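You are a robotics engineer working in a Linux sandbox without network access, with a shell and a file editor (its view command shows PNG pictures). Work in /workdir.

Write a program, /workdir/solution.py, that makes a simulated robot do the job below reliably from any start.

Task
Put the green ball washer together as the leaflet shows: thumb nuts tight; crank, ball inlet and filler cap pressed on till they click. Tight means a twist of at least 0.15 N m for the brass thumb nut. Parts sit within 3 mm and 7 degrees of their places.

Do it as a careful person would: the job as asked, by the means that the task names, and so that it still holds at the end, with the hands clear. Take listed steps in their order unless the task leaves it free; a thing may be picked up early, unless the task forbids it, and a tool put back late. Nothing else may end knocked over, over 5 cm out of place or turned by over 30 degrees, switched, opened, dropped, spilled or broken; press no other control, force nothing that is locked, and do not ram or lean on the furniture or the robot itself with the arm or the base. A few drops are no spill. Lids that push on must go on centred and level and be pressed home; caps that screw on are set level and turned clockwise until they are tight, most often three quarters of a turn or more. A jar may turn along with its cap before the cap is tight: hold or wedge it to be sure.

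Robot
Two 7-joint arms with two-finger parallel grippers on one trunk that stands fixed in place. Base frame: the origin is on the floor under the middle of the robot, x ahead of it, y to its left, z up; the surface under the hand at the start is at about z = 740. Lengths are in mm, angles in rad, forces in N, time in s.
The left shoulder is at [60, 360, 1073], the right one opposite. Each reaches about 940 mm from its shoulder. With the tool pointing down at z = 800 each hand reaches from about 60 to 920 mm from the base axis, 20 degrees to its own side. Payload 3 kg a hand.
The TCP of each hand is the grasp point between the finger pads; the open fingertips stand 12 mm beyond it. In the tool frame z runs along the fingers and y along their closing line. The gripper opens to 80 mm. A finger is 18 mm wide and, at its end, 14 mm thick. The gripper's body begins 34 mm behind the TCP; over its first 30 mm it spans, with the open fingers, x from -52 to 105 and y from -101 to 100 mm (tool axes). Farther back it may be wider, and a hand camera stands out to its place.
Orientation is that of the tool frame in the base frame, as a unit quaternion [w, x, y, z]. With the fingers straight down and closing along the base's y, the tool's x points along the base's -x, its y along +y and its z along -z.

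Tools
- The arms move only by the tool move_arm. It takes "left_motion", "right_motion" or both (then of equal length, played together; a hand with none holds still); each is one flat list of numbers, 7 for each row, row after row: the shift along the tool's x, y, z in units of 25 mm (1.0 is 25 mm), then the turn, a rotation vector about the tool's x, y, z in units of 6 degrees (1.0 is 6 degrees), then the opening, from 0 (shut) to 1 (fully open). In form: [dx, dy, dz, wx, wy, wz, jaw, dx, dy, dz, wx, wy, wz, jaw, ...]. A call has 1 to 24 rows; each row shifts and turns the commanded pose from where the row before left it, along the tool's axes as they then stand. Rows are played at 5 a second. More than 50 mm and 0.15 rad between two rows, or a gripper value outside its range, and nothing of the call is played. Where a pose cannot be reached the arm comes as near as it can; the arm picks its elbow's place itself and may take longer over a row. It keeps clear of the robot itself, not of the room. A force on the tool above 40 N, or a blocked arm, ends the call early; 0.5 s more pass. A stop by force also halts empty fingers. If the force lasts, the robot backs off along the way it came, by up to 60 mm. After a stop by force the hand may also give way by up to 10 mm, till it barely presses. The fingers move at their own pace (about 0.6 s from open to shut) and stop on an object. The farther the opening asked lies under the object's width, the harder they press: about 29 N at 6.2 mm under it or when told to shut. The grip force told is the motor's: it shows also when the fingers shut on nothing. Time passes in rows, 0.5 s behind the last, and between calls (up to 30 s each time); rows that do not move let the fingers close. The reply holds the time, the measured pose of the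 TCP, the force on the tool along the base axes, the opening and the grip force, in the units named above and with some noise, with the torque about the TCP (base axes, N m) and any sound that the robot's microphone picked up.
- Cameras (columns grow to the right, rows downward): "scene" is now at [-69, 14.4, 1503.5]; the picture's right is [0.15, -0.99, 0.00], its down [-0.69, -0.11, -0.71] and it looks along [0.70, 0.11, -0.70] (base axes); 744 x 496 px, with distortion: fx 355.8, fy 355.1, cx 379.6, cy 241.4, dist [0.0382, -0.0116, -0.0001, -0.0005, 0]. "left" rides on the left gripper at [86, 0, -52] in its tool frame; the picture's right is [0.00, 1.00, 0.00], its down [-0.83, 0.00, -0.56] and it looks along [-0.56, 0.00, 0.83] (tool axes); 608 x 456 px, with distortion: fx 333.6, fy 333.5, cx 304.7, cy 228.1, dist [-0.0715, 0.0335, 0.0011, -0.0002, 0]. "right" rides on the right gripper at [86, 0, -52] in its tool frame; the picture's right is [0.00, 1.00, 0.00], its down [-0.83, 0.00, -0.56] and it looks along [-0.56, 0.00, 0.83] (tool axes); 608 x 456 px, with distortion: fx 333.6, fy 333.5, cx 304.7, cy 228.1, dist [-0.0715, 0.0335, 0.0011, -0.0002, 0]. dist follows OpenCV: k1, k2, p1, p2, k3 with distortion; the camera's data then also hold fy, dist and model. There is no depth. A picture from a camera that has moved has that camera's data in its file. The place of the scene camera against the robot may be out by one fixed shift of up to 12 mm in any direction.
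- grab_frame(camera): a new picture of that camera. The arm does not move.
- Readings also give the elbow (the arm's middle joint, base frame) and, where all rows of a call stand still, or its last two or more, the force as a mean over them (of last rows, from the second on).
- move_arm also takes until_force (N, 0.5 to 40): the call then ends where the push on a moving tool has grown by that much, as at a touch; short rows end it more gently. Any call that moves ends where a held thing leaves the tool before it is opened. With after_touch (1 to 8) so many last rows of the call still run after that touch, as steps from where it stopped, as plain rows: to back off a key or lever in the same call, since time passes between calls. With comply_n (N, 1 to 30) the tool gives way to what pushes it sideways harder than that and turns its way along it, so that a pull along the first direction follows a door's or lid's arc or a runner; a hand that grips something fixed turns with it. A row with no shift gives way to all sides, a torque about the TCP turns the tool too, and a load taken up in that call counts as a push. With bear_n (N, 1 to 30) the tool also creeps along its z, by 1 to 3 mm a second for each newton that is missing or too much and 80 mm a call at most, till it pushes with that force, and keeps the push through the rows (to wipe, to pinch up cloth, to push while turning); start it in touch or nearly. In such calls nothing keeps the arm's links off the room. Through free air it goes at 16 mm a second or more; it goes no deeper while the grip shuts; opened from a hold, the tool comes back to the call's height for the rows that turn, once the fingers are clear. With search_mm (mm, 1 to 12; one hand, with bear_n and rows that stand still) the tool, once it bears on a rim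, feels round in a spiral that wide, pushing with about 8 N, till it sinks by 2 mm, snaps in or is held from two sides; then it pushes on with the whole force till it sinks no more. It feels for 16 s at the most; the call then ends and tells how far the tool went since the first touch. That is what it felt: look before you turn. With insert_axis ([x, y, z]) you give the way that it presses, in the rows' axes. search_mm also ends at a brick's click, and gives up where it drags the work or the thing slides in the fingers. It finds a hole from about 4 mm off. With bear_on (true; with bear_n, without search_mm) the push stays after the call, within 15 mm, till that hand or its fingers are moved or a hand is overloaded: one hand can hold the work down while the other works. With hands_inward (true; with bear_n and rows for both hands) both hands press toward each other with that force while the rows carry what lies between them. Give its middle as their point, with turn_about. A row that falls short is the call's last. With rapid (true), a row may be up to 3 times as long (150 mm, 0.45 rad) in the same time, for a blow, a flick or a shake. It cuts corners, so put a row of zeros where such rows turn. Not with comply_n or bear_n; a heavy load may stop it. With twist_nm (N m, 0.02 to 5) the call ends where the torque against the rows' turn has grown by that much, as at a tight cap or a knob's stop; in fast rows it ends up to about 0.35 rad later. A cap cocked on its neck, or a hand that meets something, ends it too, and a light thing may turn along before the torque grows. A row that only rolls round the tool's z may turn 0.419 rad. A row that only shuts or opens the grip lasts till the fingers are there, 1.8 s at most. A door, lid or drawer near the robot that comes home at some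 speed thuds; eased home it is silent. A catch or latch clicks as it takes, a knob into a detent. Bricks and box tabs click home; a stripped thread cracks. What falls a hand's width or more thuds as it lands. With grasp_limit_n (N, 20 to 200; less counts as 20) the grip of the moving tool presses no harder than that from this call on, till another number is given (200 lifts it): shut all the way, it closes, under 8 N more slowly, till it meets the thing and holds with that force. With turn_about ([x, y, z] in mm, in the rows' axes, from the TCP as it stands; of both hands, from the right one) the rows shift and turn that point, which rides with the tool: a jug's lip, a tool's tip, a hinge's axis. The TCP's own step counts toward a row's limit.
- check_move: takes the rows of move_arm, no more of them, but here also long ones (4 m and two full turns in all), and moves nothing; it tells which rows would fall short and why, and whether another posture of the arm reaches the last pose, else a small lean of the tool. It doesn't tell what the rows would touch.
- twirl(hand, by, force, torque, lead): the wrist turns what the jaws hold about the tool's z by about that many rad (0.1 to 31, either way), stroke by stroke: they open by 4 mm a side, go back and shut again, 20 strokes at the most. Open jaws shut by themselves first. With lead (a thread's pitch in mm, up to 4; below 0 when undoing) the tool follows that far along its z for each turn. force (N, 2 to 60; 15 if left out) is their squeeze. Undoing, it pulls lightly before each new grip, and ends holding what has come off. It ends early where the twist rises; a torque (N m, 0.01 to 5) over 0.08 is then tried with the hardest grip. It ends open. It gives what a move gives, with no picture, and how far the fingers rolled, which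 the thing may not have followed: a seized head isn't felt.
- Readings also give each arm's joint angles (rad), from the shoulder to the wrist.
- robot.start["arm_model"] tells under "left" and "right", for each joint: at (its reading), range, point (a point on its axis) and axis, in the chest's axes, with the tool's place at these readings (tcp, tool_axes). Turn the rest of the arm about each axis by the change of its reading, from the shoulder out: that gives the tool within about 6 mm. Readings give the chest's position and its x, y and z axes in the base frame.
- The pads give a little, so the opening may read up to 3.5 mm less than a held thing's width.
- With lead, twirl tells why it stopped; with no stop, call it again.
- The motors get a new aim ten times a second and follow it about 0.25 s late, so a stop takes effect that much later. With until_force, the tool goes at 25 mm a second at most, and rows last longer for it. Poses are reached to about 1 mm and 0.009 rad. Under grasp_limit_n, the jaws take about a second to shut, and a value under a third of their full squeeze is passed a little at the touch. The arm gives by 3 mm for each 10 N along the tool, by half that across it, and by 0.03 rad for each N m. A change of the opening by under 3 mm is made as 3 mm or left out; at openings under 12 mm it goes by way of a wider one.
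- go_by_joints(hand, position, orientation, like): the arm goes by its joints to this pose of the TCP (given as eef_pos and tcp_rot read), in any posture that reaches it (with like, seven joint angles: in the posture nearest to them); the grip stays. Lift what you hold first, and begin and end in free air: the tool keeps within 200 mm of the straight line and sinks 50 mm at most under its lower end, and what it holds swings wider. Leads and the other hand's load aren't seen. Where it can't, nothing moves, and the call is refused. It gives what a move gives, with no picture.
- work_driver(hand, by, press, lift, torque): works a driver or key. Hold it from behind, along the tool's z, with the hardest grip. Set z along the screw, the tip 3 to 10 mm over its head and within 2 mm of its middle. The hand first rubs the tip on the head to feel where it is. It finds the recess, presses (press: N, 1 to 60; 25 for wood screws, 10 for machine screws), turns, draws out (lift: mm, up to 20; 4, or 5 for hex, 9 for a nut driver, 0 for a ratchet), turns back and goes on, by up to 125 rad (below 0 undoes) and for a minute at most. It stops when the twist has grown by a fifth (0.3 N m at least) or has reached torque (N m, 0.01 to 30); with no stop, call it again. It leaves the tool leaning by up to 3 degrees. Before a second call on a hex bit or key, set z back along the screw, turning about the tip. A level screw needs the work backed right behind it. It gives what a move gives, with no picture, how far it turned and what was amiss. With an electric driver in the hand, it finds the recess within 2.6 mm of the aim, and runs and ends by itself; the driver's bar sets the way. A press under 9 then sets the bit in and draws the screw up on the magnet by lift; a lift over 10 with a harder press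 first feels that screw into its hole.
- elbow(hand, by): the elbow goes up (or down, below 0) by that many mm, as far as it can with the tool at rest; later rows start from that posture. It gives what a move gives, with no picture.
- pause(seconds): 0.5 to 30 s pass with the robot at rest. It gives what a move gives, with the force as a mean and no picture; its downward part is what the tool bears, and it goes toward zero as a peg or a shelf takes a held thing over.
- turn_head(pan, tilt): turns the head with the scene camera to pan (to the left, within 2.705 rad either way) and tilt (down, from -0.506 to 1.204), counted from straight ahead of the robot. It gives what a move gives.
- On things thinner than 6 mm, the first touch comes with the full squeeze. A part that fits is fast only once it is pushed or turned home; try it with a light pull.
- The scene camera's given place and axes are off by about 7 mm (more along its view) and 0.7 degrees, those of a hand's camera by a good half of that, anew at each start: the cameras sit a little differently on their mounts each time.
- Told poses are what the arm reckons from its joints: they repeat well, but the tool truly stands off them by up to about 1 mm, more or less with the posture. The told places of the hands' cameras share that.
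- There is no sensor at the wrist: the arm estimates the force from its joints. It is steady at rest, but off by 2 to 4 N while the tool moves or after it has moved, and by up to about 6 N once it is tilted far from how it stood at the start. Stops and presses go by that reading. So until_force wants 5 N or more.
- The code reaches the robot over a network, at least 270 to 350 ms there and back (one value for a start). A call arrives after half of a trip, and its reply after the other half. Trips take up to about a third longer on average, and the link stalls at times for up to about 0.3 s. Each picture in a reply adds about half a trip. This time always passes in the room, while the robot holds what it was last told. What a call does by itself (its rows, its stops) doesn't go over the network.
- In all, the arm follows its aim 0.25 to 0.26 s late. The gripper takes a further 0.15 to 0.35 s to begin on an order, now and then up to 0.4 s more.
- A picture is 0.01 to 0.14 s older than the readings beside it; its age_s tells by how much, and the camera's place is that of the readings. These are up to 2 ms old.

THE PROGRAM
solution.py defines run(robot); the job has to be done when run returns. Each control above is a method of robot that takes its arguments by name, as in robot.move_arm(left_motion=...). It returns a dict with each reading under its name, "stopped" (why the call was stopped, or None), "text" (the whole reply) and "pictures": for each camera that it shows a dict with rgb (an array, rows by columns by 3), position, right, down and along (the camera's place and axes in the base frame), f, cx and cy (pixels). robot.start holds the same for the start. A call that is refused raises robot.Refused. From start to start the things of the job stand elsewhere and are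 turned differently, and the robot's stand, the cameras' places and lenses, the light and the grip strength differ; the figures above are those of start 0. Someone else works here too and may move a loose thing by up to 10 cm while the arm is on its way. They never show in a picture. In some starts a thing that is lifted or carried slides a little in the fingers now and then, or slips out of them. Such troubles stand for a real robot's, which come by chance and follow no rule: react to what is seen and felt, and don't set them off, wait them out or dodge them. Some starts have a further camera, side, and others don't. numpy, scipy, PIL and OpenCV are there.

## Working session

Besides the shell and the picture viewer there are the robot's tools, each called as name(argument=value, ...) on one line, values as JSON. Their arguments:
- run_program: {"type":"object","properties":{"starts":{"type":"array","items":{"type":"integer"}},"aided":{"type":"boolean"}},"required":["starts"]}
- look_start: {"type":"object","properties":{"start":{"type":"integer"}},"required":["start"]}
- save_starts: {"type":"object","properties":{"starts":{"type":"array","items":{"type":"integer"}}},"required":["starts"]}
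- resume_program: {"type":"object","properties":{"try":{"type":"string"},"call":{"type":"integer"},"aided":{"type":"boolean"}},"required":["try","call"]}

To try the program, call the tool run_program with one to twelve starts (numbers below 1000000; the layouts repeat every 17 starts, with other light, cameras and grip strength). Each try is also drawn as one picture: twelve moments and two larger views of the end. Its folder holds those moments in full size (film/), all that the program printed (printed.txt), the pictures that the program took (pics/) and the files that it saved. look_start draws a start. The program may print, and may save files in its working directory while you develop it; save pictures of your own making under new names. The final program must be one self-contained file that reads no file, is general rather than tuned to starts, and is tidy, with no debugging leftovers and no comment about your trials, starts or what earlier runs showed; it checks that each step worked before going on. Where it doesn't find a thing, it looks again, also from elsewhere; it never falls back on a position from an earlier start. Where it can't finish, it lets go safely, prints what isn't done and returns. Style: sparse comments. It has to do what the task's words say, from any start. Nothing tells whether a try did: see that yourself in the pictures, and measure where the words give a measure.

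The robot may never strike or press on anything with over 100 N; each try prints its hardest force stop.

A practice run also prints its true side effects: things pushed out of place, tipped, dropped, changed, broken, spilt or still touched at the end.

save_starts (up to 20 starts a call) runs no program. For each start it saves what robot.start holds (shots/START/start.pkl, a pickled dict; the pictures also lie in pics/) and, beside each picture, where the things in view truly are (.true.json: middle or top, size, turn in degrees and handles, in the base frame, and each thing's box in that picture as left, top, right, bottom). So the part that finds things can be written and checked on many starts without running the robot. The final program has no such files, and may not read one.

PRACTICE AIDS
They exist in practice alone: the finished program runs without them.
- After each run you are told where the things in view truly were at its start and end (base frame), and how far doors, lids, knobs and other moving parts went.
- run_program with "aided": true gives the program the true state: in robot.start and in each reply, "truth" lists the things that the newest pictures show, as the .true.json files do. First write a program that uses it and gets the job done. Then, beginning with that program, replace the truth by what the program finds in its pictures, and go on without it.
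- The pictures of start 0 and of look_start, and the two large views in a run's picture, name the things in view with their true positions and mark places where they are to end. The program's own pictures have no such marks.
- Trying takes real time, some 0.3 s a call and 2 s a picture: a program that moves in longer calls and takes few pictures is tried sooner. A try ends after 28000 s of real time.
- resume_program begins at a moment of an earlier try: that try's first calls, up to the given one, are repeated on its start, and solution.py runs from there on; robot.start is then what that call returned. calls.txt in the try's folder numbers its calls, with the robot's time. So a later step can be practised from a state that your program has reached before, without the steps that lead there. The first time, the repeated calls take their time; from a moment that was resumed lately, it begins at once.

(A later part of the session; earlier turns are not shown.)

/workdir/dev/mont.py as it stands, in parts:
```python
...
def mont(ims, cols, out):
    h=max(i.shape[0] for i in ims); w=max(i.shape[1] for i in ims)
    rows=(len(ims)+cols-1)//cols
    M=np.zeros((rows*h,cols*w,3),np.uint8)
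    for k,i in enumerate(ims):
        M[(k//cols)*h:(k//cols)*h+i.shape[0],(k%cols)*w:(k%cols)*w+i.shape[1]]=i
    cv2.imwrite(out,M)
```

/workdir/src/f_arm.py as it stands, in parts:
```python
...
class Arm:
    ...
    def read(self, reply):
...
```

```bash
cd /workdir; cat src/c_vision.py src/d_kit.py
```

```text
# ---------------------------------------------------------------- pictures

def blur(image, sigma):
    return cv2.GaussianBlur(image, (0, 0), sigma)


def disc(radius):
    return cv2.getStructuringElement(cv2.MORPH_ELLIPSE, (2 * round(radius) + 1,) * 2)


class View:
    """One picture with its lens and the pose of its camera."""

    def __init__(self, picture, level=740.0):
        self.rgb = np.asarray(picture['rgb'])[..., :3]
        self.size = np.array(self.rgb.shape[1::-1])
        self.focal = np.array([picture['f'], picture.get('fy', picture['f'])])
        self.centre = np.array([picture['cx'], picture['cy']])
        self.lens = np.array(picture.get('dist', np.zeros(5)), float)
        self.pose = self.told = pose_of(picture['position'], np.transpose([picture[k] for k in ('right', 'down', 'along')]))
        self.level = level
        self.blockers = []
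        tone = self.rgb.astype(np.float32)
        self.tone = blur(tone * np.float32(120 / np.percentile(tone, 70)), 0.6)

    def local(self, T):
        return inv(self.pose) @ T

    def project(self, points):
        """Pixels of points given in the camera's axes."""
        n = points[..., :2] / np.maximum(points[..., 2:], 1.0)
        x, y = n[..., 0], n[..., 1]
        k1, k2, p1, p2, k3 = self.lens
        r = np.minimum(x * x + y * y, 2.0)
        skew = np.stack([2 * p1 * x * y + p2 * (r + 2 * x * x), p1 * (r + 2 * y * y) + 2 * p2 * x * y], -1)
        pixels = (n * (1 + r * (k1 + r * (k2 + r * k3)))[..., None] + skew) * self.focal + self.centre
        return np.clip(pixels, -9000, 9000)

    def pixels(self, points):
        return self.project(apply(inv(self.pose), points))

    def on_level(self, pixels, z):
        K = np.array([[self.focal[0], 0, self.centre[0]], [0, self.focal[1], self.centre[1]], [0, 0, 1]])
        n = cv2.undistortPoints(np.asarray(pixels, float).reshape(-1, 1, 2), K, self.lens).reshape(-1, 2)
        rays = np.c_[n, np.ones(len(n))] @ self.pose[:3, :3].T
        return self.pose[:3, 3] + rays * (z - self.pose[2, 3]) / np.minimum(rays[:, 2:], -1e-3)

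    def shows(self, points, but=None):
        """Which points in the camera's axes lie in the picture with nothing known in front of them."""
        uv = self.project(points)
        ok = (points[:, 2] > 20) & (uv > 3).all(1) & (uv < self.size - 4).all(1)
        rays = unit(points)
        for owner, solid, T in self.blockers:
            if owner is not but:
                middle = apply(T, solid.middle)
                near = ok & (np.linalg.norm(np.cross(rays, middle), axis=1) < solid.radius)
                if near.any():
                    back = inv(T)
                    ok[near] = ~solid.hides(back[:3, 3], apply(back, points[near]))
        return ok

    def paint(self, canvas, solid, T, colour=None, origin=(0, 0), zoom=1.0):
        """Draws a solid at T in the camera's axes, far pieces first."""
        points = apply(T, solid.corners)
        uv = np.round((self.project(points) - origin) * zoom * 8).astype(np.int32)
        pieces = zip(np.split(points, solid.cuts), np.split(uv, solid.cuts), solid.colours)
        for piece, corners, own in sorted(pieces, key=lambda p: -np.linalg.norm(p[0], axis=1).min()):
            if piece[:, 2].max() > 20:
                cv2.fillConvexPoly(canvas, cv2.convexHull(corners), colour or own, shift=3)
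        for outline, normal, own in solid.prints:
            if (inv(T)[:3, 3] - outline[0]) @ normal > 0:
                corners = np.round((self.project(apply(T, outline)) - origin) * zoom * 8).astype(np.int32)
                cv2.fillConvexPoly(canvas, corners, colour or own, shift=3)
        return canvas

    def sample(self, image, pixels):
        uv = np.ascontiguousarray(pixels, np.float32).reshape(len(pixels), -1, 2)
        values = cv2.remap(image, uv, None, cv2.INTER_LINEAR, borderMode=cv2.BORDER_REPLICATE)
        return values.reshape(pixels.shape[:-1] + image.shape[2:])

    @cached_property
    def colours(self):
        """The colour class of each pixel, judged against the table top near it."""
        log = np.log(blur(self.tone, 0.7) + 8)
        look = np.dstack([log[..., 0] - log[..., 1], log[..., 2] - log[..., 1], log.mean(2)])
        coarse = cv2.resize(look, None, fx=0.125, fy=0.125, interpolation=cv2.INTER_AREA)
        grid = np.mgrid[:coarse.shape[0], :coarse.shape[1]][::-1].reshape(2, -1).T * 8 + 3.5
        ground = self.on_level(grid, self.level).reshape(coarse.shape)
        bare = (np.abs(ground[..., 0] - 700) < 200) & (np.abs(ground[..., 1] - 80) < 520)
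        bare &= (np.abs(coarse[..., :2] - (0.04, -0.12)) < 0.22).all(2) & (coarse[..., 2] > 4.2)
        table = np.float32([0.06, -0.13, 4.8])
        for band in (1.0, 0.1, 0.05):
            bare &= (np.abs(coarse - table) < (band, band, 5 * band)).all(2)
            table = np.median(coarse[bare], 0) if bare.sum() > 20 else table
        weight = bare[..., None].astype(np.float32)
        nearby = blur((coarse - table) * weight, 3) / (blur(weight, 3)[..., None] + 0.02)
        red, blue, light = np.moveaxis(look - table - cv2.resize(nearby, tuple(self.size)), 2, 0)
        slope = np.hypot(*np.gradient(look[..., 2]))
        scale = self.focal[0] / max(self.pose[2, 3] - self.level, 100)
        odd = ((light > 0.1) | (blue > 0.055) | (slope > 0.045)).astype(np.uint8)
        odd = cv2.erode(cv2.morphologyEx(odd, cv2.MORPH_CLOSE, disc(2.5 * scale)), disc(1))
        dark = cv2.morphologyEx((light < -0.62).astype(np.uint8), cv2.MORPH_OPEN, disc(1.2 * scale))
        classes = np.where(odd, PALE, TABLE).astype(np.uint8)
        classes[(blue < -0.13) & (red > 0.06)] = WOOD
        classes[(dark > 0) & (blue > -0.1)] = BLACK
        classes[(blue < -0.42) & (red > -0.2)] = YELLOW
        classes[red < -0.3] = GREEN
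        classes[(blue > 0.4) & (red < -0.25)] = BLUE
        classes[(red > 0.45) & (blue > -0.3)] = RED
        return classes

    @cached_property
    def grain(self):
        """The direction of the edge at each pixel as a doubled angle, its length telling how clear it is."""
        down, right = np.gradient(blur(self.tone, 0.5), axis=(0, 1))
        xx, yy, xy = (right * right).sum(2), (down * down).sum(2), (right * down).sum(2)
        power = xx + yy
        return np.dstack([xx - yy, 2 * xy]) / (power + 4 * np.sqrt(power) + 6)[..., None]

    def find_edges(self, pixels, normals, reach):
        """Offset along each normal to the likeliest edge in reach, and how clear that edge is."""
        steps = np.arange(-reach - 1.5, reach + 1.6, 0.5)
        line = pixels[:, None] + steps[:, None] * normals[:, None]
        across = normals[:, None, ::-1] * (1.2, -1.2)
        profile = sum(self.sample(self.tone, line + k * across) for k in (-1, 0, 1)) / 3
        slope = np.linalg.norm(profile[:, 4:] - profile[:, :-4], axis=2) / 2
        left, mid, right = slope[:, :-2], slope[:, 1:-1], slope[:, 2:]
        steps = steps[3:-3]
        score = ((mid >= left) & (mid > right)) * mid / (mid + 12) * np.exp(-(steps / reach) ** 2)
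        row, best = np.arange(len(mid)), score.argmax(1)
        left, mid, right = left[row, best], mid[row, best], right[row, best]
        offset = steps[best] + 0.25 * np.clip((right - left) / np.maximum(2 * mid - left - right, 1e-6), -1, 1)
        return offset, (score[row, best] > 0) * mid ** 2 / (mid ** 2 + 25)


def best_of(view, owner, solid, poses):
    """Which of many like poses, in the camera's axes, lays the solid's edges best along the picture's."""
    T = poses[len(poses) // 2]
    points, along, outline = solid.seen_edges(inv(T)[:3, 3])
    keep = np.flatnonzero(view.shows(apply(T, points), owner))
    if len(keep) < 8:
        return len(poses) // 2
    keep = keep[np.linspace(0, len(keep) - 1, min(len(keep), 130)).astype(int)]
    uv, ahead = (view.project(p @ poses[:, :3, :3].transpose(0, 2, 1) + poses[:, None, :3, 3])
                 for p in (points[keep], points[keep] + 0.2 * along[keep]))
    x, y = np.moveaxis(unit(ahead - uv), 2, 0)
    grain = view.sample(view.grain, uv)
    return np.argmax((grain[..., 0] * (y * y - x * x) - grain[..., 1] * 2 * x * y) @ np.where(outline[keep], 1, 0.5))


def match_edges(view, owner, solid, T, reach):
    """Pairs the visible edges of a solid, at T in the camera's axes, with edges in the picture."""
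    points, along, outline = solid.seen_edges(inv(T)[:3, 3])
    keep = view.shows(apply(T, points), owner)
    points, along, outline = points[keep], along[keep], outline[keep]
    uv = view.project(apply(T, points))
    direction = view.project(apply(T, points + 0.2 * along)) - uv
    normals = unit(direction)[:, ::-1] * (1, -1)
    if len(points) == 0:
        return points, uv, normals, np.zeros(0), np.zeros(0)
    offset, clear = view.find_edges(uv, normals, reach)
    spacing = np.linalg.norm(direction, axis=1) * solid.step / 0.2
    weight = np.minimum(1, spacing / 2.5)
    pairs = cKDTree(uv).query_pairs(reach + 1.5 + np.median(spacing) / 2, output_type='ndarray')
    a, b = np.r_[pairs, pairs[:, ::-1]].T
    gap = ((uv[b] - uv[a]) * normals[a]).sum(1)
    twin = (np.abs((normals[a] * normals[b]).sum(1)) > 0.9) & (np.abs(gap) < reach + 1.5)
    twin &= np.linalg.norm(np.cross(points[b] - points[a], along[a]), axis=1) > 1.2
    a, b, gap = a[twin], b[twin], gap[twin]
    # Edges that lie this close merge: the picture's edge may be anywhere between them.
    low, high = np.zeros((2, len(uv)))
    np.minimum.at(low, a, gap)
    np.maximum.at(high, a, gap)
    offset = offset - 0.8 * np.clip(offset, np.maximum(low, -3), np.minimum(high, 3))
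    weight[a] *= 0.6
    weight[a[outline[b] & ~outline[a]]] *= 0.15
    return points, uv + offset[:, None] * normals, normals, clear, weight


def fit_edges(sightings, slack, reaches=(6, 4, 2.5, 2), start=None):
    """Fits x so that each (view, owner, solid, pose(x) in the camera's axes) lies on the picture's edges.

    slack is how far each number of x may be from zero. Returns x and, for each sighting,
    the share of its edges that were found in place.
    """
    slack = np.asarray(slack, float)
    x = np.zeros(len(slack)) if start is None else np.array(start, float)
    for reach in reaches:
        matches = [match_edges(view, owner, solid, pose(x), reach) for view, owner, solid, pose in sightings]
        clear, weight = (np.concatenate([m[k] for m in matches]) for k in (3, 4))

        def misses(x):
            return np.concatenate([((s[0].project(apply(s[3](x), m[0])) - m[1]) * m[2]).sum(1)
                                   for s, m in zip(sightings, matches)])

        miss = misses(x)
        J = np.stack([(misses(x + 0.01 * e) - miss) / 0.01 for e in np.eye(len(x))], 1)
        step = np.zeros(len(x))
        for scale in (0.8, 0.5, 0.3, 0.25, 0.25):
            w = clear * weight / (1 + ((miss + J @ step) / (scale * reach)) ** 2) ** 2
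            step = -np.linalg.solve((J.T * w) @ J + np.diag(slack ** -2), (J.T * w) @ miss + x / slack ** 2)
        x = x + step
    hits = weight * np.minimum(1, 2 * clear) * (np.abs(miss + J @ step) < 1.0)
    ends = np.cumsum([len(m[3]) for m in matches])[:-1]
    return x, [h.sum() / (w.sum() + 2) for h, w in zip(np.split(hits, ends), np.split(weight, ends))]


# ---------------------------------------------------------------- the kit

class Kind:
    """A sort of part: its shape, the colour it is sought by, and how it may lie on the table.

    stands are (pose on the table, span of headings that look different, what it rests in).
    """

    def __init__(self, name, solid, count=0, key=None, stands=()):
        self.name, self.solid, self.count, self.key, self.stands = name, solid, count, key, stands


class Thing:
    def __init__(self, kind, pose, state):
        self.kind, self.pose, self.state = kind, pose, state
        self.rest = None
        self.doubted = False
        self.range = np.inf

    @property
    def middle(self):
        return apply(self.pose, self.kind.solid.middle)


CRADLE = Kind('cradle', make_rest(WOOD, (-33, 33, -41, 41, 0, 5), (15, 23, -41, 41, 5, 11), (-23, -15, -41, 41, 5, 11)))
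STAND = Kind('stand', make_rest(WOOD, (-20, 20, -40, 40, 0, 5), (2.5, 9, -40, 40, 5, 22), (-9, -2.5, -40, 40, 5, 22)))
UPRIGHT = np.eye(4)
TUB = Kind('tub', make_tub(), 1, GREEN, [(UPRIGHT, 360, None)])
LEAFLET = Kind('leaflet', make_leaflet(310))
PAD = Kind('brush pad', make_pad(), 2, BLUE, [(UPRIGHT, 360, None)])
LOWER = Kind('lower bearing', make_bearing(16, PALE, lambda z: 16 - z), 2, PALE, [(UPRIGHT, 180, None)])
UPPER = Kind('upper bearing', make_bearing(31, BLACK, lambda z: z), 2, BLACK, [(UPRIGHT, 180, None)])
ROLLER = Kind('roller', make_roller(), 1, PALE, [(shift(z=32), 360, CRADLE)])
CRANK = Kind('crank', make_crank(), 1, RED, [(shift(z=10) @ ry(-90), 360, None)])
LID = Kind('lid', make_lid(), 1, GREEN, [(UPRIGHT, 360, None)])
NUT = Kind('thumb nut', make_nut(), 4, YELLOW, [(UPRIGHT, 0, None)])
INLET = Kind('ball inlet', make_inlet(), 1, YELLOW, [(UPRIGHT, 0, None)])
CAP = Kind('filler cap', make_cap(), 1, BLUE, [(UPRIGHT, 0, None)])
SIGN = Kind('sign', make_sign(), 1, WOOD, [(shift(z=5), 360, STAND)])
PARTS = (LID, ROLLER, SIGN, CRANK, INLET, PAD, CAP, NUT, UPPER, LOWER)
FINGER, FINGER_MARKS = make_finger(), make_finger_marks()
```

```bash
cd /workdir; cat src/e_find.py src/f_arm.py
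```

```text
# ---------------------------------------------------------------- finding things

def slide_template(view, pieces, masks, box):
    """Slides the picture of (solid, pose) pieces over a box of pixels.

    masks[c] tells how well each pixel suits colour c, masks[TABLE] how well it suits the surround.
    Returns the best score and the shift in pixels that gives it.
    """
    local = [(solid, view.local(T)) for solid, T in pieces]
    uv = np.concatenate([view.project(apply(T, solid.corners)) for solid, T in local])
    scale = view.focal[0] / max(apply(local[-1][1], local[-1][0].middle)[2], 30)
    zoom = min(1.0, 70 / np.ptp(uv, axis=0).max())
    rim = max(2.0, 3 * scale * zoom)
    origin = np.floor(uv.min(0) - (rim + 2) / zoom)
    width, height = np.ceil((uv.max(0) - origin) * zoom + rim + 3).astype(int)
    drawn = np.zeros((height, width), np.uint8)
    for solid, T in local:
        view.paint(drawn, solid, T, origin=origin, zoom=zoom)
    body = (drawn > 0).astype(np.uint8)
    ring = cv2.dilate(body, disc(rim)) - body
    low, high = np.floor(np.multiply(box, zoom)).astype(int)
    warp = np.c_[np.eye(2) / zoom, origin + low / zoom]
    total = 0
    areas = np.bincount(drawn.ravel())
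    shares = np.sqrt(areas) / np.sqrt(areas[1:]).sum()
    for colour in np.flatnonzero(areas):
        shape = ring / max(ring.sum(), 1) if colour == TABLE else (drawn == colour) * shares[colour] / areas[colour]
        crop = cv2.warpAffine(masks[colour], warp, tuple(high - low + (width, height)),
                              flags=cv2.INTER_LINEAR | cv2.WARP_INVERSE_MAP, borderValue=0.4 * (colour != TABLE))
        total = total + cv2.matchTemplate(crop, shape.astype(np.float32), cv2.TM_CCORR)
    _, best, _, at = cv2.minMaxLoc(total)
    return best, (at + low) / zoom


def slide_pose(view, pieces, T, masks, box):
    """The score and the pose of the best match near T, for pieces given relative to T."""
    score, pixels = slide_template(view, [(solid, T @ P) for solid, P in pieces], masks, box)
    middle = apply(T @ pieces[-1][1], pieces[-1][0].middle)
    return score, shift(*view.on_level(view.pixels(middle) + pixels, middle[2])[0] - middle) @ T


def blobs(mask, least):
    count, _, stats, centres = cv2.connectedComponentsWithStats(mask.astype(np.uint8))
    return [(centres[i], stats[i]) for i in np.argsort(-stats[:, 4]) if i and stats[i, 4] >= least]


class Sight:
    """What a view holds beyond the things that are already accounted for."""

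    def __init__(self, view, known):
        self.view = view
        self.drawn = np.zeros(view.size[::-1], np.uint8)
        self.covered = np.zeros_like(self.drawn)
        for owner, solid, T in view.blockers:
            if not isinstance(owner, Thing):
                view.paint(self.covered, solid, T, 1)
        for thing in known:
            self.account(thing)

    def account(self, thing):
        self.view.paint(self.drawn, thing.kind.solid, self.view.local(thing.pose))

    def spare(self, colour):
        """Pixels of a colour that no known thing explains."""
        own = self.drawn > 0 if colour in (PALE, BLACK) else self.drawn == colour
        taken = cv2.dilate(own.astype(np.uint8) | self.covered, disc(2))
        return (self.view.colours == colour) & (taken == 0)

    def masks(self, kind):
        classes = self.view.colours
        unsure = 0.45 * ((self.covered > 0) | (self.drawn > 0) & (classes != TABLE))
        masks = {}
        for colour in {*kind.solid.colours, WOOD, RED}:
            suits = self.spare(colour) + 0.6 * (colour == PALE) * self.spare(BLACK)
            masks[colour] = np.maximum(suits, unsure).astype(np.float32)
        spill = self.spare(kind.key)
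        if kind.key == PALE:
            spill = cv2.morphologyEx(spill.astype(np.uint8), cv2.MORPH_OPEN, disc(2))
        masks[TABLE] = -spill.astype(np.float32)
        return masks


def settle(view, owner, solid, T, spins=True, reach=4.0):
    """Fits a thing that lies on the table; returns its pose and the share of its edges found."""
    middle = shift(*apply(T, solid.middle))
    before, after = view.local(middle), inv(middle) @ T
    step = max(0.6, 1.2 * before[2, 3] / view.focal[0], reach / 7)
    swing = np.degrees(step / solid.radius)
    _, moves = twists(spread(reach, step), spread(reach, step), 0, 0, 0, spread(5 * swing * spins, swing))
    middle = middle @ moves[best_of(view, owner, solid, before @ moves @ after)]

    def pose(x):
        return middle @ shift(x[0], x[1]) @ rz(x[2]) @ after

    slack = (4, 4, 8 if spins else 0.01)
    x, (share,) = fit_edges([(view, owner, solid, lambda x: view.local(pose(x)))], slack, (3, 2, 2))
    return pose(x), share


def spot(sight, kind, allowed):
    """The best match for a kind of part among what a sight leaves unexplained: score, pose and rest."""
    view, solid = sight.view, kind.solid
    scale = view.focal[0] / (view.pose[2, 3] - view.level)
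    seeds = cv2.morphologyEx(sight.spare(kind.key).astype(np.uint8), cv2.MORPH_OPEN, disc(max(1, 1.4 * scale)))
    masks, found = None, []
    for centre, (left, top, width, height, area) in blobs(seeds, 25):
        for stand, span, rest in kind.stands:
            middle = apply(stand, solid.middle)
            at = view.on_level(centre, view.level + middle[2])[0]
            extent = 2 * solid.radius * view.focal[0] / np.linalg.norm(at - view.pose[:3, 3])
            if not allowed(at, 40) or not 0.02 < area / extent ** 2 < 4:
                continue
            masks = masks or sight.masks(kind)
            pieces = ([(rest.solid, np.eye(4))] if rest else []) + [(solid, stand)]
            reach = np.array([width, height]) / 2 + extent * (0.4 if kind in (CRANK, SIGN) else 0.15)
            tries = [slide_pose(view, pieces, shift(*at[:2], view.level) @ rz(yaw) @ shift(*-middle[:2]), masks, (-reach, reach))
                     for yaw in np.arange(0, span + 0.1, 15)[:24 if span > 180 else 12]]
            for score, T in sorted(tries, key=lambda t: -t[0])[:4]:
                if score < 0.3 or score < max(t[0] for t in tries) - 0.12:
                    break
                T = slide_pose(view, pieces, T, masks, ((-6, -6), (6, 6)))[1]
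                T, share = settle(view, None, solid, T @ stand, span > 0)
                base = T @ inv(stand)
                score = slide_pose(view, pieces, base, masks, ((0, 0), (0, 0)))[0]
                if allowed(apply(T, solid.middle), 0):
                    found.append((score + share, T, rest and Thing(rest, base, 'fixed'), score, share))
    return max(found, key=lambda f: f[0], default=(0, None, None, 0, 0))


def find_tub(view):
    """The tub in a view from afar, told from the lid by its yellow label."""
    masks = {c: (view.colours == c).astype(np.float32) for c in (GREEN, YELLOW)}
    masks[PALE], masks[TABLE] = np.full_like(masks[GREEN], 0.5), -masks[GREEN]
    pieces, found = [(TUB.solid, np.eye(4))], []
    for centre, _ in blobs(view.colours == YELLOW, 40)[:6]:
        label = view.on_level(centre, view.level + 60)[0]
        if within_reach(label):
            reach = 25 * view.focal / np.linalg.norm(label - view.pose[:3, 3])
            found += [slide_pose(view, pieces, shift(*label[:2], view.level) @ rz(yaw) @ shift(90), masks, (-reach, reach))
                      for yaw in spread(48, 4)]
    score, T = max(found, key=lambda f: f[0], default=(0, None))
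    return T if score > 0.55 else None


def find_leaflet(view, tub):
    """The leaflet's lower edge, where the bare table ends behind the tub."""
    sight = Sight(view, [tub])
    bare = (view.colours == TABLE).astype(np.float32)
    masks = {PALE: np.where(sight.drawn > 0, 0.5, 1 - bare).astype(np.float32)}
    masks[TABLE] = 0.5 - masks[PALE]
    pieces, T = [(make_leaflet(110), np.eye(4))], tub.pose @ shift(220)
    for box, yaws in (((110, 30), spread(20, 5)), ((8, 6), spread(4, 1))):
        T = max((slide_pose(view, pieces, T @ rz(yaw), masks, (np.negative(box), box)) for yaw in yaws), key=lambda f: f[0])[1]
    return T


def within_reach(point, margin=0):
    return 400 - margin < point[0] < 980 + margin and -620 - margin < point[1] < 720 + margin


# ---------------------------------------------------------------- arms

class Trouble(Exception):
    """A step did not work out."""


class Chain:
    """The joints of one arm."""

    def __init__(self, model, chest):
        self.rest, self.limits = np.array(model['at']), np.array(model['range'])
        self.limits[3, 0] = 0.6
        self.points = apply(chest, np.array(model['point']))
        self.axes = unit(np.array(model['axis']) @ chest[:3, :3].T)
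        self.tool = chest @ pose_of(model['tcp'], np.transpose(model['tool_axes']))

    def frames(self, q):
        turns = Rotation.from_rotvec(((q - self.rest)[..., None] * self.axes).reshape(-1, 3)).as_matrix().reshape(-1, 7, 3, 3)
        R, t, points, axes = np.tile(np.eye(3), (len(q), 1, 1)), np.zeros((len(q), 3)), [], []
        for i in range(7):
            points.append(R @ self.points[i] + t)
            axes.append(R @ self.axes[i])
            R = R @ turns[:, i]
            t = points[-1] - R @ self.points[i]
        return R @ self.tool[:3, :3], R @ self.tool[:3, 3] + t, np.stack(points, 1), np.stack(axes, 1)

    def solve(self, goals):
        """Joint angles, elbow up, for each tool pose, and a cost that is infinite where it is out of reach."""
        goals = np.reshape(goals, (-1, 4, 4))
        q = np.tile([0, 0.4, 0, 1.5, 0, 1.2, 0.0], (len(goals), 1))
        away = goals[:, :3, 3] - self.points[0]
        q[:, 0] = np.arctan2(away[:, 1], away[:, 0]) * self.axes[0, 2]
        R, _, _, axes = self.frames(q)
        q[:, 6] = np.arctan2((np.cross(R[..., 0], goals[:, :3, 0]) * axes[:, 6]).sum(1), (R[..., 0] * goals[:, :3, 0]).sum(1))
        free = [0, 1, 3, 4, 5, 6]
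        for _ in range(22):
            R, p, points, axes = self.frames(q)
            miss = np.c_[(goals[:, :3, 3] - p) / 300, Rotation.from_matrix(goals[:, :3, :3] @ R.transpose(0, 2, 1)).as_rotvec()]
            J = np.concatenate([np.cross(axes, p[:, None] - points) / 300, axes], 2)[:, free]
            step = np.linalg.solve(J @ J.transpose(0, 2, 1) + 1e-3 * np.eye(6), J @ miss[..., None])[..., 0]
            q[:, free] += step / np.maximum(1, np.abs(step).max(1, keepdims=True) / 0.4)
            q[:, :6] = np.clip(q[:, :6], *self.limits[:6].T)
        q[:, 6] = (q[:, 6] - self.limits[6].mean() + np.pi) % (2 * np.pi) + self.limits[6].mean() - np.pi
        room = np.minimum(q - self.limits[:, 0], self.limits[:, 1] - q).min(1)
        cost = 40 * np.maximum(0, 0.5 - room) + 2 * np.abs(q[:, 4]) + 0.8 * np.abs(q[:, 6])
        return q, np.where((np.linalg.norm(miss, axis=1) < 0.003) & (room > 0.12), cost, np.inf)


class Hand:
    """The room that a gripper with its camera, and what it holds, takes up."""

    def __init__(self, opening, load=None):
        plain, half = np.eye(4), opening / 2
        boxes = [(plain, (-23, -102, -48), (23, 102, -34)), (plain, (-32, -102, -104), (32, 102, -48)),
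                 (plain, (-53, -16, -82), (-20, 16, -41)), (plain, (28, -13, -106), (95, 13, -70)),
                 (shift(86, 0, -52) @ ry(-34), (-14, -15, -27), (14, 15, 1)),
                 (plain, (-60, -60, -116), (60, 60, -104)), (plain, (-90, -90, -290), (90, 90, -116))]
        for side in (plain, rz(180)):
            boxes += [(side, (-9.5, half, -6), (9.5, half + 14, 12)), (side, (-10.5, half, -16), (10.5, half + 21, -6)),
                      (side, (-10.5, half, -34), (10.5, half + 27, -16))]
        if load:
            boxes.append((load[1], load[0].corners.min(0), load[0].corners.max(0)))
        frames = [T @ shift(*np.add(low, high) / 2) for T, low, high in boxes]
        self.halves = np.float32([np.subtract(high, low) / 2 for _, low, high in boxes])
        self.axes = np.concatenate([T[:3, :3] for T in frames], 1).astype(np.float32)
        self.offsets = np.concatenate([T[:3, 3] @ T[:3, :3] for T in frames]).astype(np.float32)
        signs = np.array(list(np.ndindex(2, 2, 2))) * 2 - 1
        self.corners = np.concatenate([apply(T, signs * h) for T, h in zip(frames, self.halves)])

    def clearance(self, T, cloud, level, most=25.0):
        """The gap between the hand at T and the points of a cloud or the table."""
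        points = apply(inv(T).astype(np.float32), cloud)
        points = points[((points > self.corners.min(0) - most) & (points < self.corners.max(0) + most)).all(1)]
        beyond = np.abs(points @ self.axes - self.offsets).reshape(len(points), len(self.halves), 3) - self.halves
        gap = np.sqrt(np.square(np.maximum(beyond, 0)).sum(2).min(initial=most ** 2))
        return min(gap, 2 * (apply(T, self.corners)[:, 2].min() - level))


class Arm:
    """One arm: what it was last told, what it reads and what it holds."""

    def __init__(self, robot, name):
        self.robot, self.name = robot, name
        start = robot.start
        self.side = 1 if name == 'left' else -1
        self.chain = Chain(start['arm_model'][name], pose_of(start['chest position'], np.transpose(start['chest axes'])))
        self.read(start)
        self.aim, self.jaw = self.pose, 80.0
        self.mount = np.eye(4)
        self.held = self.grip = None

    def read(self, reply):
        w, *xyz = reply[self.name + '_tcp_rot']
        self.pose = pose_of(reply[self.name + '_eef_pos'], Rotation.from_quat([*xyz, w]).as_matrix())
        self.force = np.array(reply[self.name + '_wrist_force'])
        self.moment = np.array(reply[self.name + '_moment'])
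        self.opening = reply[self.name + '_opening']
        self.joints = np.array(reply[self.name + '_joint angles'])
        self.text = reply['text']
        return reply

    def play(self, poses, **how):
        """Runs through commanded poses, one a row. Returns why it stopped early, or None."""
        for first in range(0, len(poses), 24):
            rows = []
            for pose in poses[first:first + 24]:
                step = inv(self.aim) @ pose
                rows += [*step[:3, 3] / 25, *rotvec(step) / rad(6), self.jaw / 80]
                self.aim = pose
            reply = self.read(self.robot.move_arm(**{self.name + '_motion': [float(v) for v in rows]}, **how))
            astray = distance(self.aim, self.pose) > 2.5 or angle(self.aim, self.pose) > 1.5
            if reply['stopped'] or astray:
                self.aim = self.pose
                return reply['stopped'] or 'fell short'
        return None

    def move(self, goal, speed=120.0, **how):
        return self.play(line(self.aim, goal, speed, eased=speed > 40), **how)

    def set_jaw(self, opening, rows=1, **how):
        self.jaw = float(np.clip(opening, 0, 80))
        return self.play([self.aim] * rows, **how)

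    def nudge(self, goal):
        """Brings the measured pose to a goal close by, making up for the arm's lag."""
        for _ in range(3):
            if distance(self.pose, goal) < 0.2 and angle(self.pose, goal) < 0.2:
                break
            if self.move(goal @ inv(self.pose) @ self.aim, 40):
                break


def line(start, goal, speed, eased=True, turn_rate=38.0):
    """Poses along a straight move, one for each fifth of a second."""
    seconds = max(distance(start, goal) / speed, angle(start, goal) / turn_rate)
    count = max(1, int(np.ceil(5 * seconds)))
    steps = np.r_[0.35, 0.7, np.ones(max(0, count - 2)), 0.7, 0.35] if eased and count > 1 else np.ones(count)
    return [between(start, goal, part) for part in np.cumsum(steps) / steps.sum()]
```

```bash
cd /workdir; cat dev/lib.py dev/truth.py dev/t.py dev/mont.py dev/t2.py; ls v | head -50; ls runs/008_start0 runs/008_start0/*| head -60; cat shots/0/pics/*scene*.true.json | head -c 3000
```

```text
import sys,glob,time,json,os,pickle; sys.path.insert(0,'/workdir/dev')
from mont import mont
for _f in sorted(glob.glob('/workdir/src/*.py')): exec(compile(open(_f).read(),_f,'exec'))
np.set_printoptions(suppress=True,precision=2,linewidth=200)
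CAL={0:{'right':np.array([-1.013,-0.718,-3.963,-.363,-.247,.222]),'left':np.array([2.135,-0.684,-1.02,-.547,.379,-.057])},
     7:{'right':np.array([2.489,-2.893,-4.444,-.103,-.548,.017]),'left':np.array([-4.301,1.965,2.829,-.197,-.336,.207])}}
def loadv(path,cal=True):
    p=json.load(open(path+'.json')); p['rgb']=cv2.imread(path+'.png')[...,::-1].copy(); v=View(p); v.name=path.split('/')[-1]
    v.hand=v.name.split('_')[1]
    if cal and v.hand!='scene': v.pose=v.told@twist(CAL[int(path.split('_start')[1].split('/')[0])][v.hand])
    return v
def V(n,run='007_start0',cal=True):
    return loadv(glob.glob(f'/workdir/runs/{run}/pics/{n:03d}_*.png')[0][:-4],cal)
PAL=np.array([(110,110,110),(0,170,0),(255,60,0),(0,230,255),(0,0,255),(0,0,0),(255,255,255),(40,100,160),(255,0,255),(255,255,0)],np.uint8)
def bright(v): return np.clip(255*(np.clip(v.tone,0,999)/190)**.7,0,255).astype(np.uint8)[...,::-1].copy()
def overlay(v,items,k=3,pad=15,size=None,whole=False):
    pts=[]
    for s,T in items:
        p=s.seen_edges(inv(T)[:3,3])[0]; q=apply(T,p); pts.append(v.project(q[v.shows(q,T)]))
    uv=np.concatenate(pts) if pts else np.zeros((0,2))
    if len(uv)==0 or whole: lo,hi=np.zeros(2),v.size*1.
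    else: lo=uv.min(0)-pad; hi=uv.max(0)+pad
    if size: k=size/(hi-lo).max()
    M=np.array([[-k,0,hi[0]*k],[0,-k,hi[1]*k]])
    im=cv2.warpAffine(bright(v),M,tuple(((hi-lo)*k).astype(int)),flags=cv2.INTER_CUBIC)
    for p in uv: cv2.circle(im,tuple(np.round((hi-p)*k*16).astype(int)),10 if k<2 else 14,(0,0,255),-1,cv2.LINE_AA,4)
    cv2.putText(im,getattr(v,'name',''),(3,14),0,.5,(0,255,255),1)
    return im
NAMES={'blue brush pad':PAD,'white lower bearing':LOWER,'black upper bearing':UPPER,'cream brush roller':ROLLER,'green washer lid':LID,'white flag sign':SIGN,'red-handled crank':CRANK,'brass thumb nut':NUT,'yellow ball inlet':INLET,'blue filler cap':CAP}
def truth_of(st):
    out={}
    for f in glob.glob(f'/workdir/shots/{st}/pics/*.true.json'):
        for t in json.load(open(f))['things']:
            if t['name'] in NAMES: out[tuple(t['centre'])]=(NAMES[t['name']],np.array(t['centre']),t['yaw']+(0 if NAMES[t['name']] in (ROLLER,CRANK) else 90))
    return list(out.values())
def fingers(v,o=80.1):
    M=np.eye(4); M[:3,:3]=np.array([[0,1,0],[-.827,0,-.562],[-.562,0,.827]]).T; M[:3,3]=86.3,0,-51.6
    C=inv(M@inv(v.told)@v.pose)
    return [('hand',FINGER,C@F@shift(y=o/2)) for F in (np.eye(4),rz(180))]
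exec(open('/workdir/dev/lib.py').read()); exec(open('/workdir/dev/truth.py').read())
ims=[]
for st in map(int,sys.argv[1:]):
  tr=truth_of(st)
  for c in ('right','left'):
    v=loadv(f'/workdir/shots/{st}/pics/000_{c}',False); v.blockers=fingers(v); t0=time.time()
    tub=Thing(TUB,shift(720,150 if st in (7,9,12,14) else 50,740),'fixed')
    x,sh=fit_edges([(v,None,TUB.solid,lambda x:inv(v.told@twist(x))@tub.pose)],(4,4,4,.5,.5,.5),(12,8,5,3,2)); v.pose=v.told@twist(x)
    v.blockers=fingers(v)+[(tub,TUB.solid,v.local(tub.pose))]
    L=pickle.load(open('/workdir/dev/leaflets.pkl','rb')); L.update({1:shift(935,150,740),7:shift(925,10,740)@rz(8),8:shift(930,-40,740),9:shift(930,150,740),15:shift(920,190,740)})
    leaf=Thing(LEAFLET,L[st],'fixed'); S=Sight(v,[tub,leaf]); out=[]; items=[]; good=[]
    def allowed(p,m):
        q=apply(inv(leaf.pose),p); r=apply(inv(tub.pose),p)
        return 490<p[0] and within_reach(p,m) and not (q[0]>m and abs(q[1])<218) and (abs(r[0])>95-m or abs(r[1])>70-m)
    for k in PARTS:
        for i in range(k.count+1):
            sc,T,rest,a,b=spot(S,k,allowed)
            if T is None: break
            th=Thing(k,T,'loose'); e=min([(np.linalg.norm((th.middle-p)[:2]),y) for kk,p,y in tr if kk is k],default=(999,0))
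            dy=0 if k.stands[0][1]==0 else (heading(T@inv(k.stands[0][0]))-e[1]+k.stands[0][1]/2)%k.stands[0][1]-k.stands[0][1]/2
            bad=e[0]>7 or abs(dy)>6
            if (bad and sc>1.0) or (not bad and sc<1.25): out.append(f"{k.name[:5]} {a:.2f}+{b:.2f} {e[0]:.0f}/{dy:.0f}"+('!!' if bad else ''))
            if sc<1.15: break
            good.append(k.name[:2])
            for q in (th,rest):
                if q: S.account(q); v.blockers.append((q,q.kind.solid,v.local(q.pose))); items.append((q.kind.solid,v.blockers[-1][2]))
    print(st,c,f'{time.time()-t0:.1f}s tub {sh[0]:.2f}',''.join(good),' | '.join(out))
import cv2, numpy as np, sys
def mont(ims, cols, out):
    h=max(i.shape[0] for i in ims); w=max(i.shape[1] for i in ims)
    rows=(len(ims)+cols-1)//cols
    M=np.zeros((rows*h,cols*w,3),np.uint8)
    for k,i in enumerate(ims):
        M[(k//cols)*h:(k//cols)*h+i.shape[0],(k%cols)*w:(k%cols)*w+i.shape[1]]=i
    cv2.imwrite(out,M)
exec(open('/workdir/dev/lib.py').read())
class R: pass
for st in range(0,17,2):
    r=R(); r.start=pickle.load(open(f'/workdir/shots/{st}/start.pkl','rb'))
    out=[]
    for n in ('left','right'):
        a=Arm(r,n); M=inv(a.pose)@View(r.start['pictures'][n]).told; M2=inv(a.chain.tool)@View(r.start['pictures'][n]).told; out+=[M[:3,3],M2[:3,3],np.degrees(rotvec(inv(ry(-34.2)@rz(90))@M))]
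    print(*out)
t0=time.time()
for n in ('left','right'):
    a=Arm(r,n); s=a.side
    G=[shift(x,s*360,760)@ry(-t)@DOWN for t in (0,10,20,30) for x in range(780,960,10)]
    q,c=a.chain.solve(G); print(c.reshape(4,-1).round(0))
    G=[shift(650,s*200,760)@rz(y)@DOWN for y in range(-180,180,20)]
    q,c=a.chain.solve(G); print(c.round(0),q[:,6])
print(time.time()-t0)
a.png
all_scene.png
b.png
s0.png
s1.png
s2.png
s3.png
s4.png
s5.png
runs/008_start0/calls.txt
runs/008_start0/film.png
runs/008_start0/printed.txt
runs/008_start0/solution.py

runs/008_start0:
calls.txt
film
film.png
pics
printed.txt
solution.py

runs/008_start0/film:
00_0s.png
01_6s.png
02_6s.png
03_11s.png
04_22s.png
05_22s.png
06_27s.png
07_27s.png
08_33s.png
09_39s.png
10_39s.png
11_42s.png

runs/008_start0/pics:
000_left.json
000_left.png
000_right.json
000_right.png
000_scene.json
000_scene.png
006_left.json
006_left.png
008_left.json
008_left.png
012_left.json
012_left.png
015_left.json
015_left.png
018_left.json
018_left.png
019_right.json
019_right.png
022_right.json
022_right.png
026_right.json
026_right.png
028_left.json
028_left.png
032_left.json
032_left.png
{"time_s": 0.0, "things": [{"name": "blue brush pad", "centre": [805.0, 197.0, 770.0], "size": [50.0, 18.0, 60.0], "yaw": -88.0, "tilt": 0, "foot_top_z": [740.0, 800.0], "box": [354, 199, 370, 217]}, {"name": "white lower bearing", "centre": [603.0, -77.0, 748.0], "size": [14.0, 34.0, 16.0], "yaw": -86.0, "tilt": 0, "foot_top_z": [740.0, 756.0], "box": [442, 262, 448, 275]}, {"name": "black upper bearing", "centre": [662.0, -227.0, 756.0], "size": [14.0, 34.0, 31.0], "yaw": -66.0, "tilt": 0, "foot_top_z": [740.0, 771.0], "box": [492, 249, 505, 265]}, {"name": "blue brush pad", "centre": [902.0, 277.0, 770.0], "size": [50.0, 18.0, 60.0], "yaw":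 -55.0, "tilt": 0, "foot_top_z": [740.0, 800.0], "box": [336, 179, 350, 198]}, {"name": "white lower bearing", "centre": [785.0, -58.0, 748.0], "size": [14.0, 34.0, 16.0], "yaw": -89.0, "tilt": 0, "foot_top_z": [740.0, 756.0], "box": [437, 220, 442, 230]}, {"name": "black upper bearing", "centre": [825.0, -309.0, 756.0], "size": [14.0, 34.0, 31.0], "yaw": -58.0, "tilt": 0, "foot_top_z": [740.0, 771.0], "box": [514, 215, 526, 229]}, {"name": "cream brush roller", "centre": [805.0, -166.0, 772.0], "size": [52.0, 52.0, 143.0], "yaw": 13.0, "tilt": 90, "foot_top_z": [743.0, 801.0], "box": [453, 210, 498, 227]}, {"name": "green washer lid", "centre": [643.0, 258.0, 752.0], "size": [148.0, 182.0, 25.0], "yaw": -91.0, "tilt": 0, "foot_top_z": [740.0, 765.0], "box": [300, 225, 362, 274]}, {"name": "white flag sign", "centre": [799.0, 402.0, 780.0], "size": [60.0, 4.0, 70.0], "yaw": -87.0, "tilt": 0, "foot_top_z": [745.0, 815.0], "box": [289, 193, 310, 207]}, {"name": "red-handled crank", "centre": [642.0, -143.0, 750.0], "size": [62.0, 20.0, 55.0], "yaw": -14.0, "tilt": 90, "foot_top_z": [740.0, 760.0], "box": [456, 250, 480, 268]}, {"name": "brass thumb nut", "centre": [541.0, -214.0, 746.0], "size": [22.0, 22.0, 12.0], "yaw": -89.0, "tilt": 0, "foot_top_z": [740.0, 752.0], "box": [492, 287, 501, 296]}, {"name": "brass thumb nut", "centre": [586.0, -249.0, 746.0], "size": [22.0, 22.0, 12.0], "yaw": -84.0, "tilt": 0, "foot_top_z": [740.0, 752.0], "box": [503, 276, 513, 285]}, {"name": "brass thumb nut", "centre": [563.0, -158.0, 746.0], "size": [22.0, 22.0, 12.0], "yaw": -107.0, "tilt": 0, "foot_top_z": [740.0, 752.0], "box": [470, 278, 479, 287]}, {"name": "brass thumb nut", "centre": [601.0, -208.0, 746.0], "size": [22.0, 22.0, 12.0], "yaw": -95.0, "tilt": 0, "foot_top_z": [740.0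, 752.0], "box": [488, 270, 497, 279]}, {"name": "yellow ball inlet", "centre": [589.0, 419.0, 755.0], "size": [58.0, 58.0, 31.0], "yaw": -69.0, "tilt": 0, "foot_top_z": [740.0, 771.0], "box": [262, 241, 285, 262]}, {"name": "blue filler cap", "centre": [688.0, 404.0, 750.0], "size": [30.0, 30.0, 20.0], "yaw": -56.0, "tilt": 0, "foot_top_z": [740.0, 760.0], "box": [285, 226, 296, 236]}]}
```

View /workdir/start0/pics/000_scene.png

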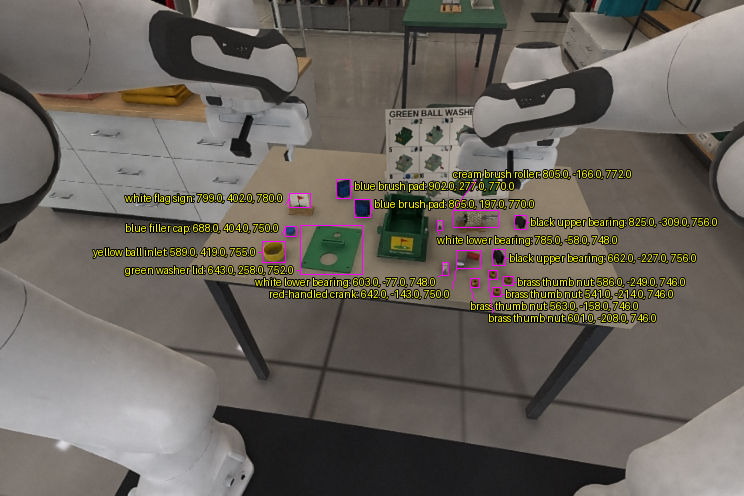

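```bash
cd /workdir; ls runs/*/pics/*.png | wc -l; cat > /tmp/m.py <<'E'
exec(open('/workdir/dev/lib.py').read())
for run in ('003_start0','004_start0','005_start0','008_start0'):
    fs=sorted(glob.glob(f'/workdir/runs/{run}/pics/*.png'))
    ims=[]
    for f in fs:
        im=cv2.resize(cv2.imread(f),(243,182)); cv2.putText(im,run[:3]+' '+f.split('/')[-1][:9],(2,12),0,.4,(0,255,255),1); ims.append(im)
    mont(ims[:24],6,f'/workdir/v/m_{run[:3]}.png'); print(run,len(fs))
E
python3 /tmp/m.py; cat runs/008_start0/calls.txt | head -20; cat runs/008_start0/printed.txt | head -30
```

```text
160
003_start0 4
004_start0 15
005_start0 15
008_start0 13
1 0.9 s move_arm
2 2.4 s move_arm
3 5.7 s move_arm
4 8.0 s move_arm
5 8.4 s grab_frame
6 10.7 s move_arm
7 11.1 s grab_frame
8 12.5 s move_arm
9 14.6 s move_arm
10 14.9 s grab_frame
11 22.4 s move_arm
12 22.8 s grab_frame
13 24.6 s move_arm
14 26.5 s pause
15 26.9 s grab_frame
16 27.5 s grab_frame
17 30.9 s move_arm
18 31.4 s grab_frame
19 33.1 s move_arm
20 35.0 s pause
left t 0.9 to [ 560.  330. 1100.] err [-0.2  0.4 -0.3] [0.002 0.    0.   ] F [-2.8, -2.5, 1.2] open 80.1 None [] [0.089, -0.161, -0.028, 2.178, -0.005, 1.126, 0.065]
right t 2.4 to [ 560.  -60. 1080.] err [ 0.5 -0.3 -0.1] [-0.002 -0.002 -0.002] F [0.4, -1.1, -0.4] open 80.1 None [] [0.361, 0.101, 0.187, 1.92, -0.024, 1.122, 0.559]
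left t 5.7 to [ 560.  250. 1120.] err [ 0.   0.1 -0.1] [ 0.004 -0.001 -0.003] F [-2.0, 0.1, -0.9] open 80.1 None [] [0.251, -0.141, -0.031, 2.105, -0.009, 1.178, -1.351]
left t 8.0 to [ 520.  150. 1130.] err [0.3 0.  0.2] [ 0.003 -0.001 -0.001] F [-0.7, -0.1, 1.4] open 80.1 None [] [0.37, -0.227, -0.202, 2.334, 1.065, 1.127, -1.948]
right t 10.7 to [ 560.  -60. 1080.] err [-0.2 -0.2  0. ] [-0.001  0.002  0.004] F [-1.0, 0.0, -1.4] open 80.1 None [] [0.326, 0.101, 0.222, 1.92, -0.023, 1.124, -0.248]
left t 12.5 to [ 560.  200. 1130.] err [-0.2 -0.3  0.4] [ 0.003 -0.001 -0.001] F [-2.4, -2.5, 1.0] open 80.1 None [] [0.314, -0.117, -0.281, 2.206, 1.023, 1.25, -1.993]
right t 14.6 to [ 560.  -60. 1080.] err [-0.1 -0.1  0.2] [-0.001  0.001  0.003] F [-0.6, -0.8, -0.6] open 80.1 None [] [0.295, 0.103, 0.255, 1.918, -0.03, 1.126, -1.012]
right t 22.4 to [ 560.  -60. 1080.] err [-0.2 -0.4  0.1] [ 0.001 -0.001 -0.008] F [-0.8, -1.7, 1.4] open 80.1 None [] [1.827, 0.775, -1.609, 1.869, 0.794, 1.382, 1.595]
right t 24.6 to [ 560.  -60. 1080.] err [-0.3 -0.2  0.1] [ 0.001 -0.001 -0.003] F [-0.5, -1.4, 1.8] open 16.5 None [] [1.827, 0.775, -1.609, 1.869, 0.794, 1.382, 1.592]
right t 30.9 to [ 560.  -60. 1080.] err [ 0.1  0.  -0.1] [-0.002  0.     0.002] F [0.4, -1.4, -0.9] open 40.6 None [] [1.801, 0.447, -1.424, 1.899, 0.473, 1.213, 0.213]
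right t 33.1 to [ 560.  -60. 1080.] err [ 0.1 -0.1  0. ] [-0.002  0.    -0.002] F [0.1, -1.5, -1.0] open 0.0 None [] [1.801, 0.449, -1.424, 1.899, 0.475, 1.213, 0.218]
left t 37.1 to [ 540.  130. 1060.] err [-0.7  0.   0.8] [ 0.003 -0.005 -0.002] F [-1.9, -2.5, 0.3] open 80.1 None [] [0.363, 0.019, -0.253, 2.337, 1.452, 1.306, -2.327]
right t 39.4 to [ 560.  -60. 1080.] err [ 0.2 -0.3  0. ] [-0.002  0.    -0.002] F [-0.1, -0.6, -0.3] open 80.1 None [] [1.801, 0.449, -1.424, 1.899, 0.473, 1.213, 0.218]
```

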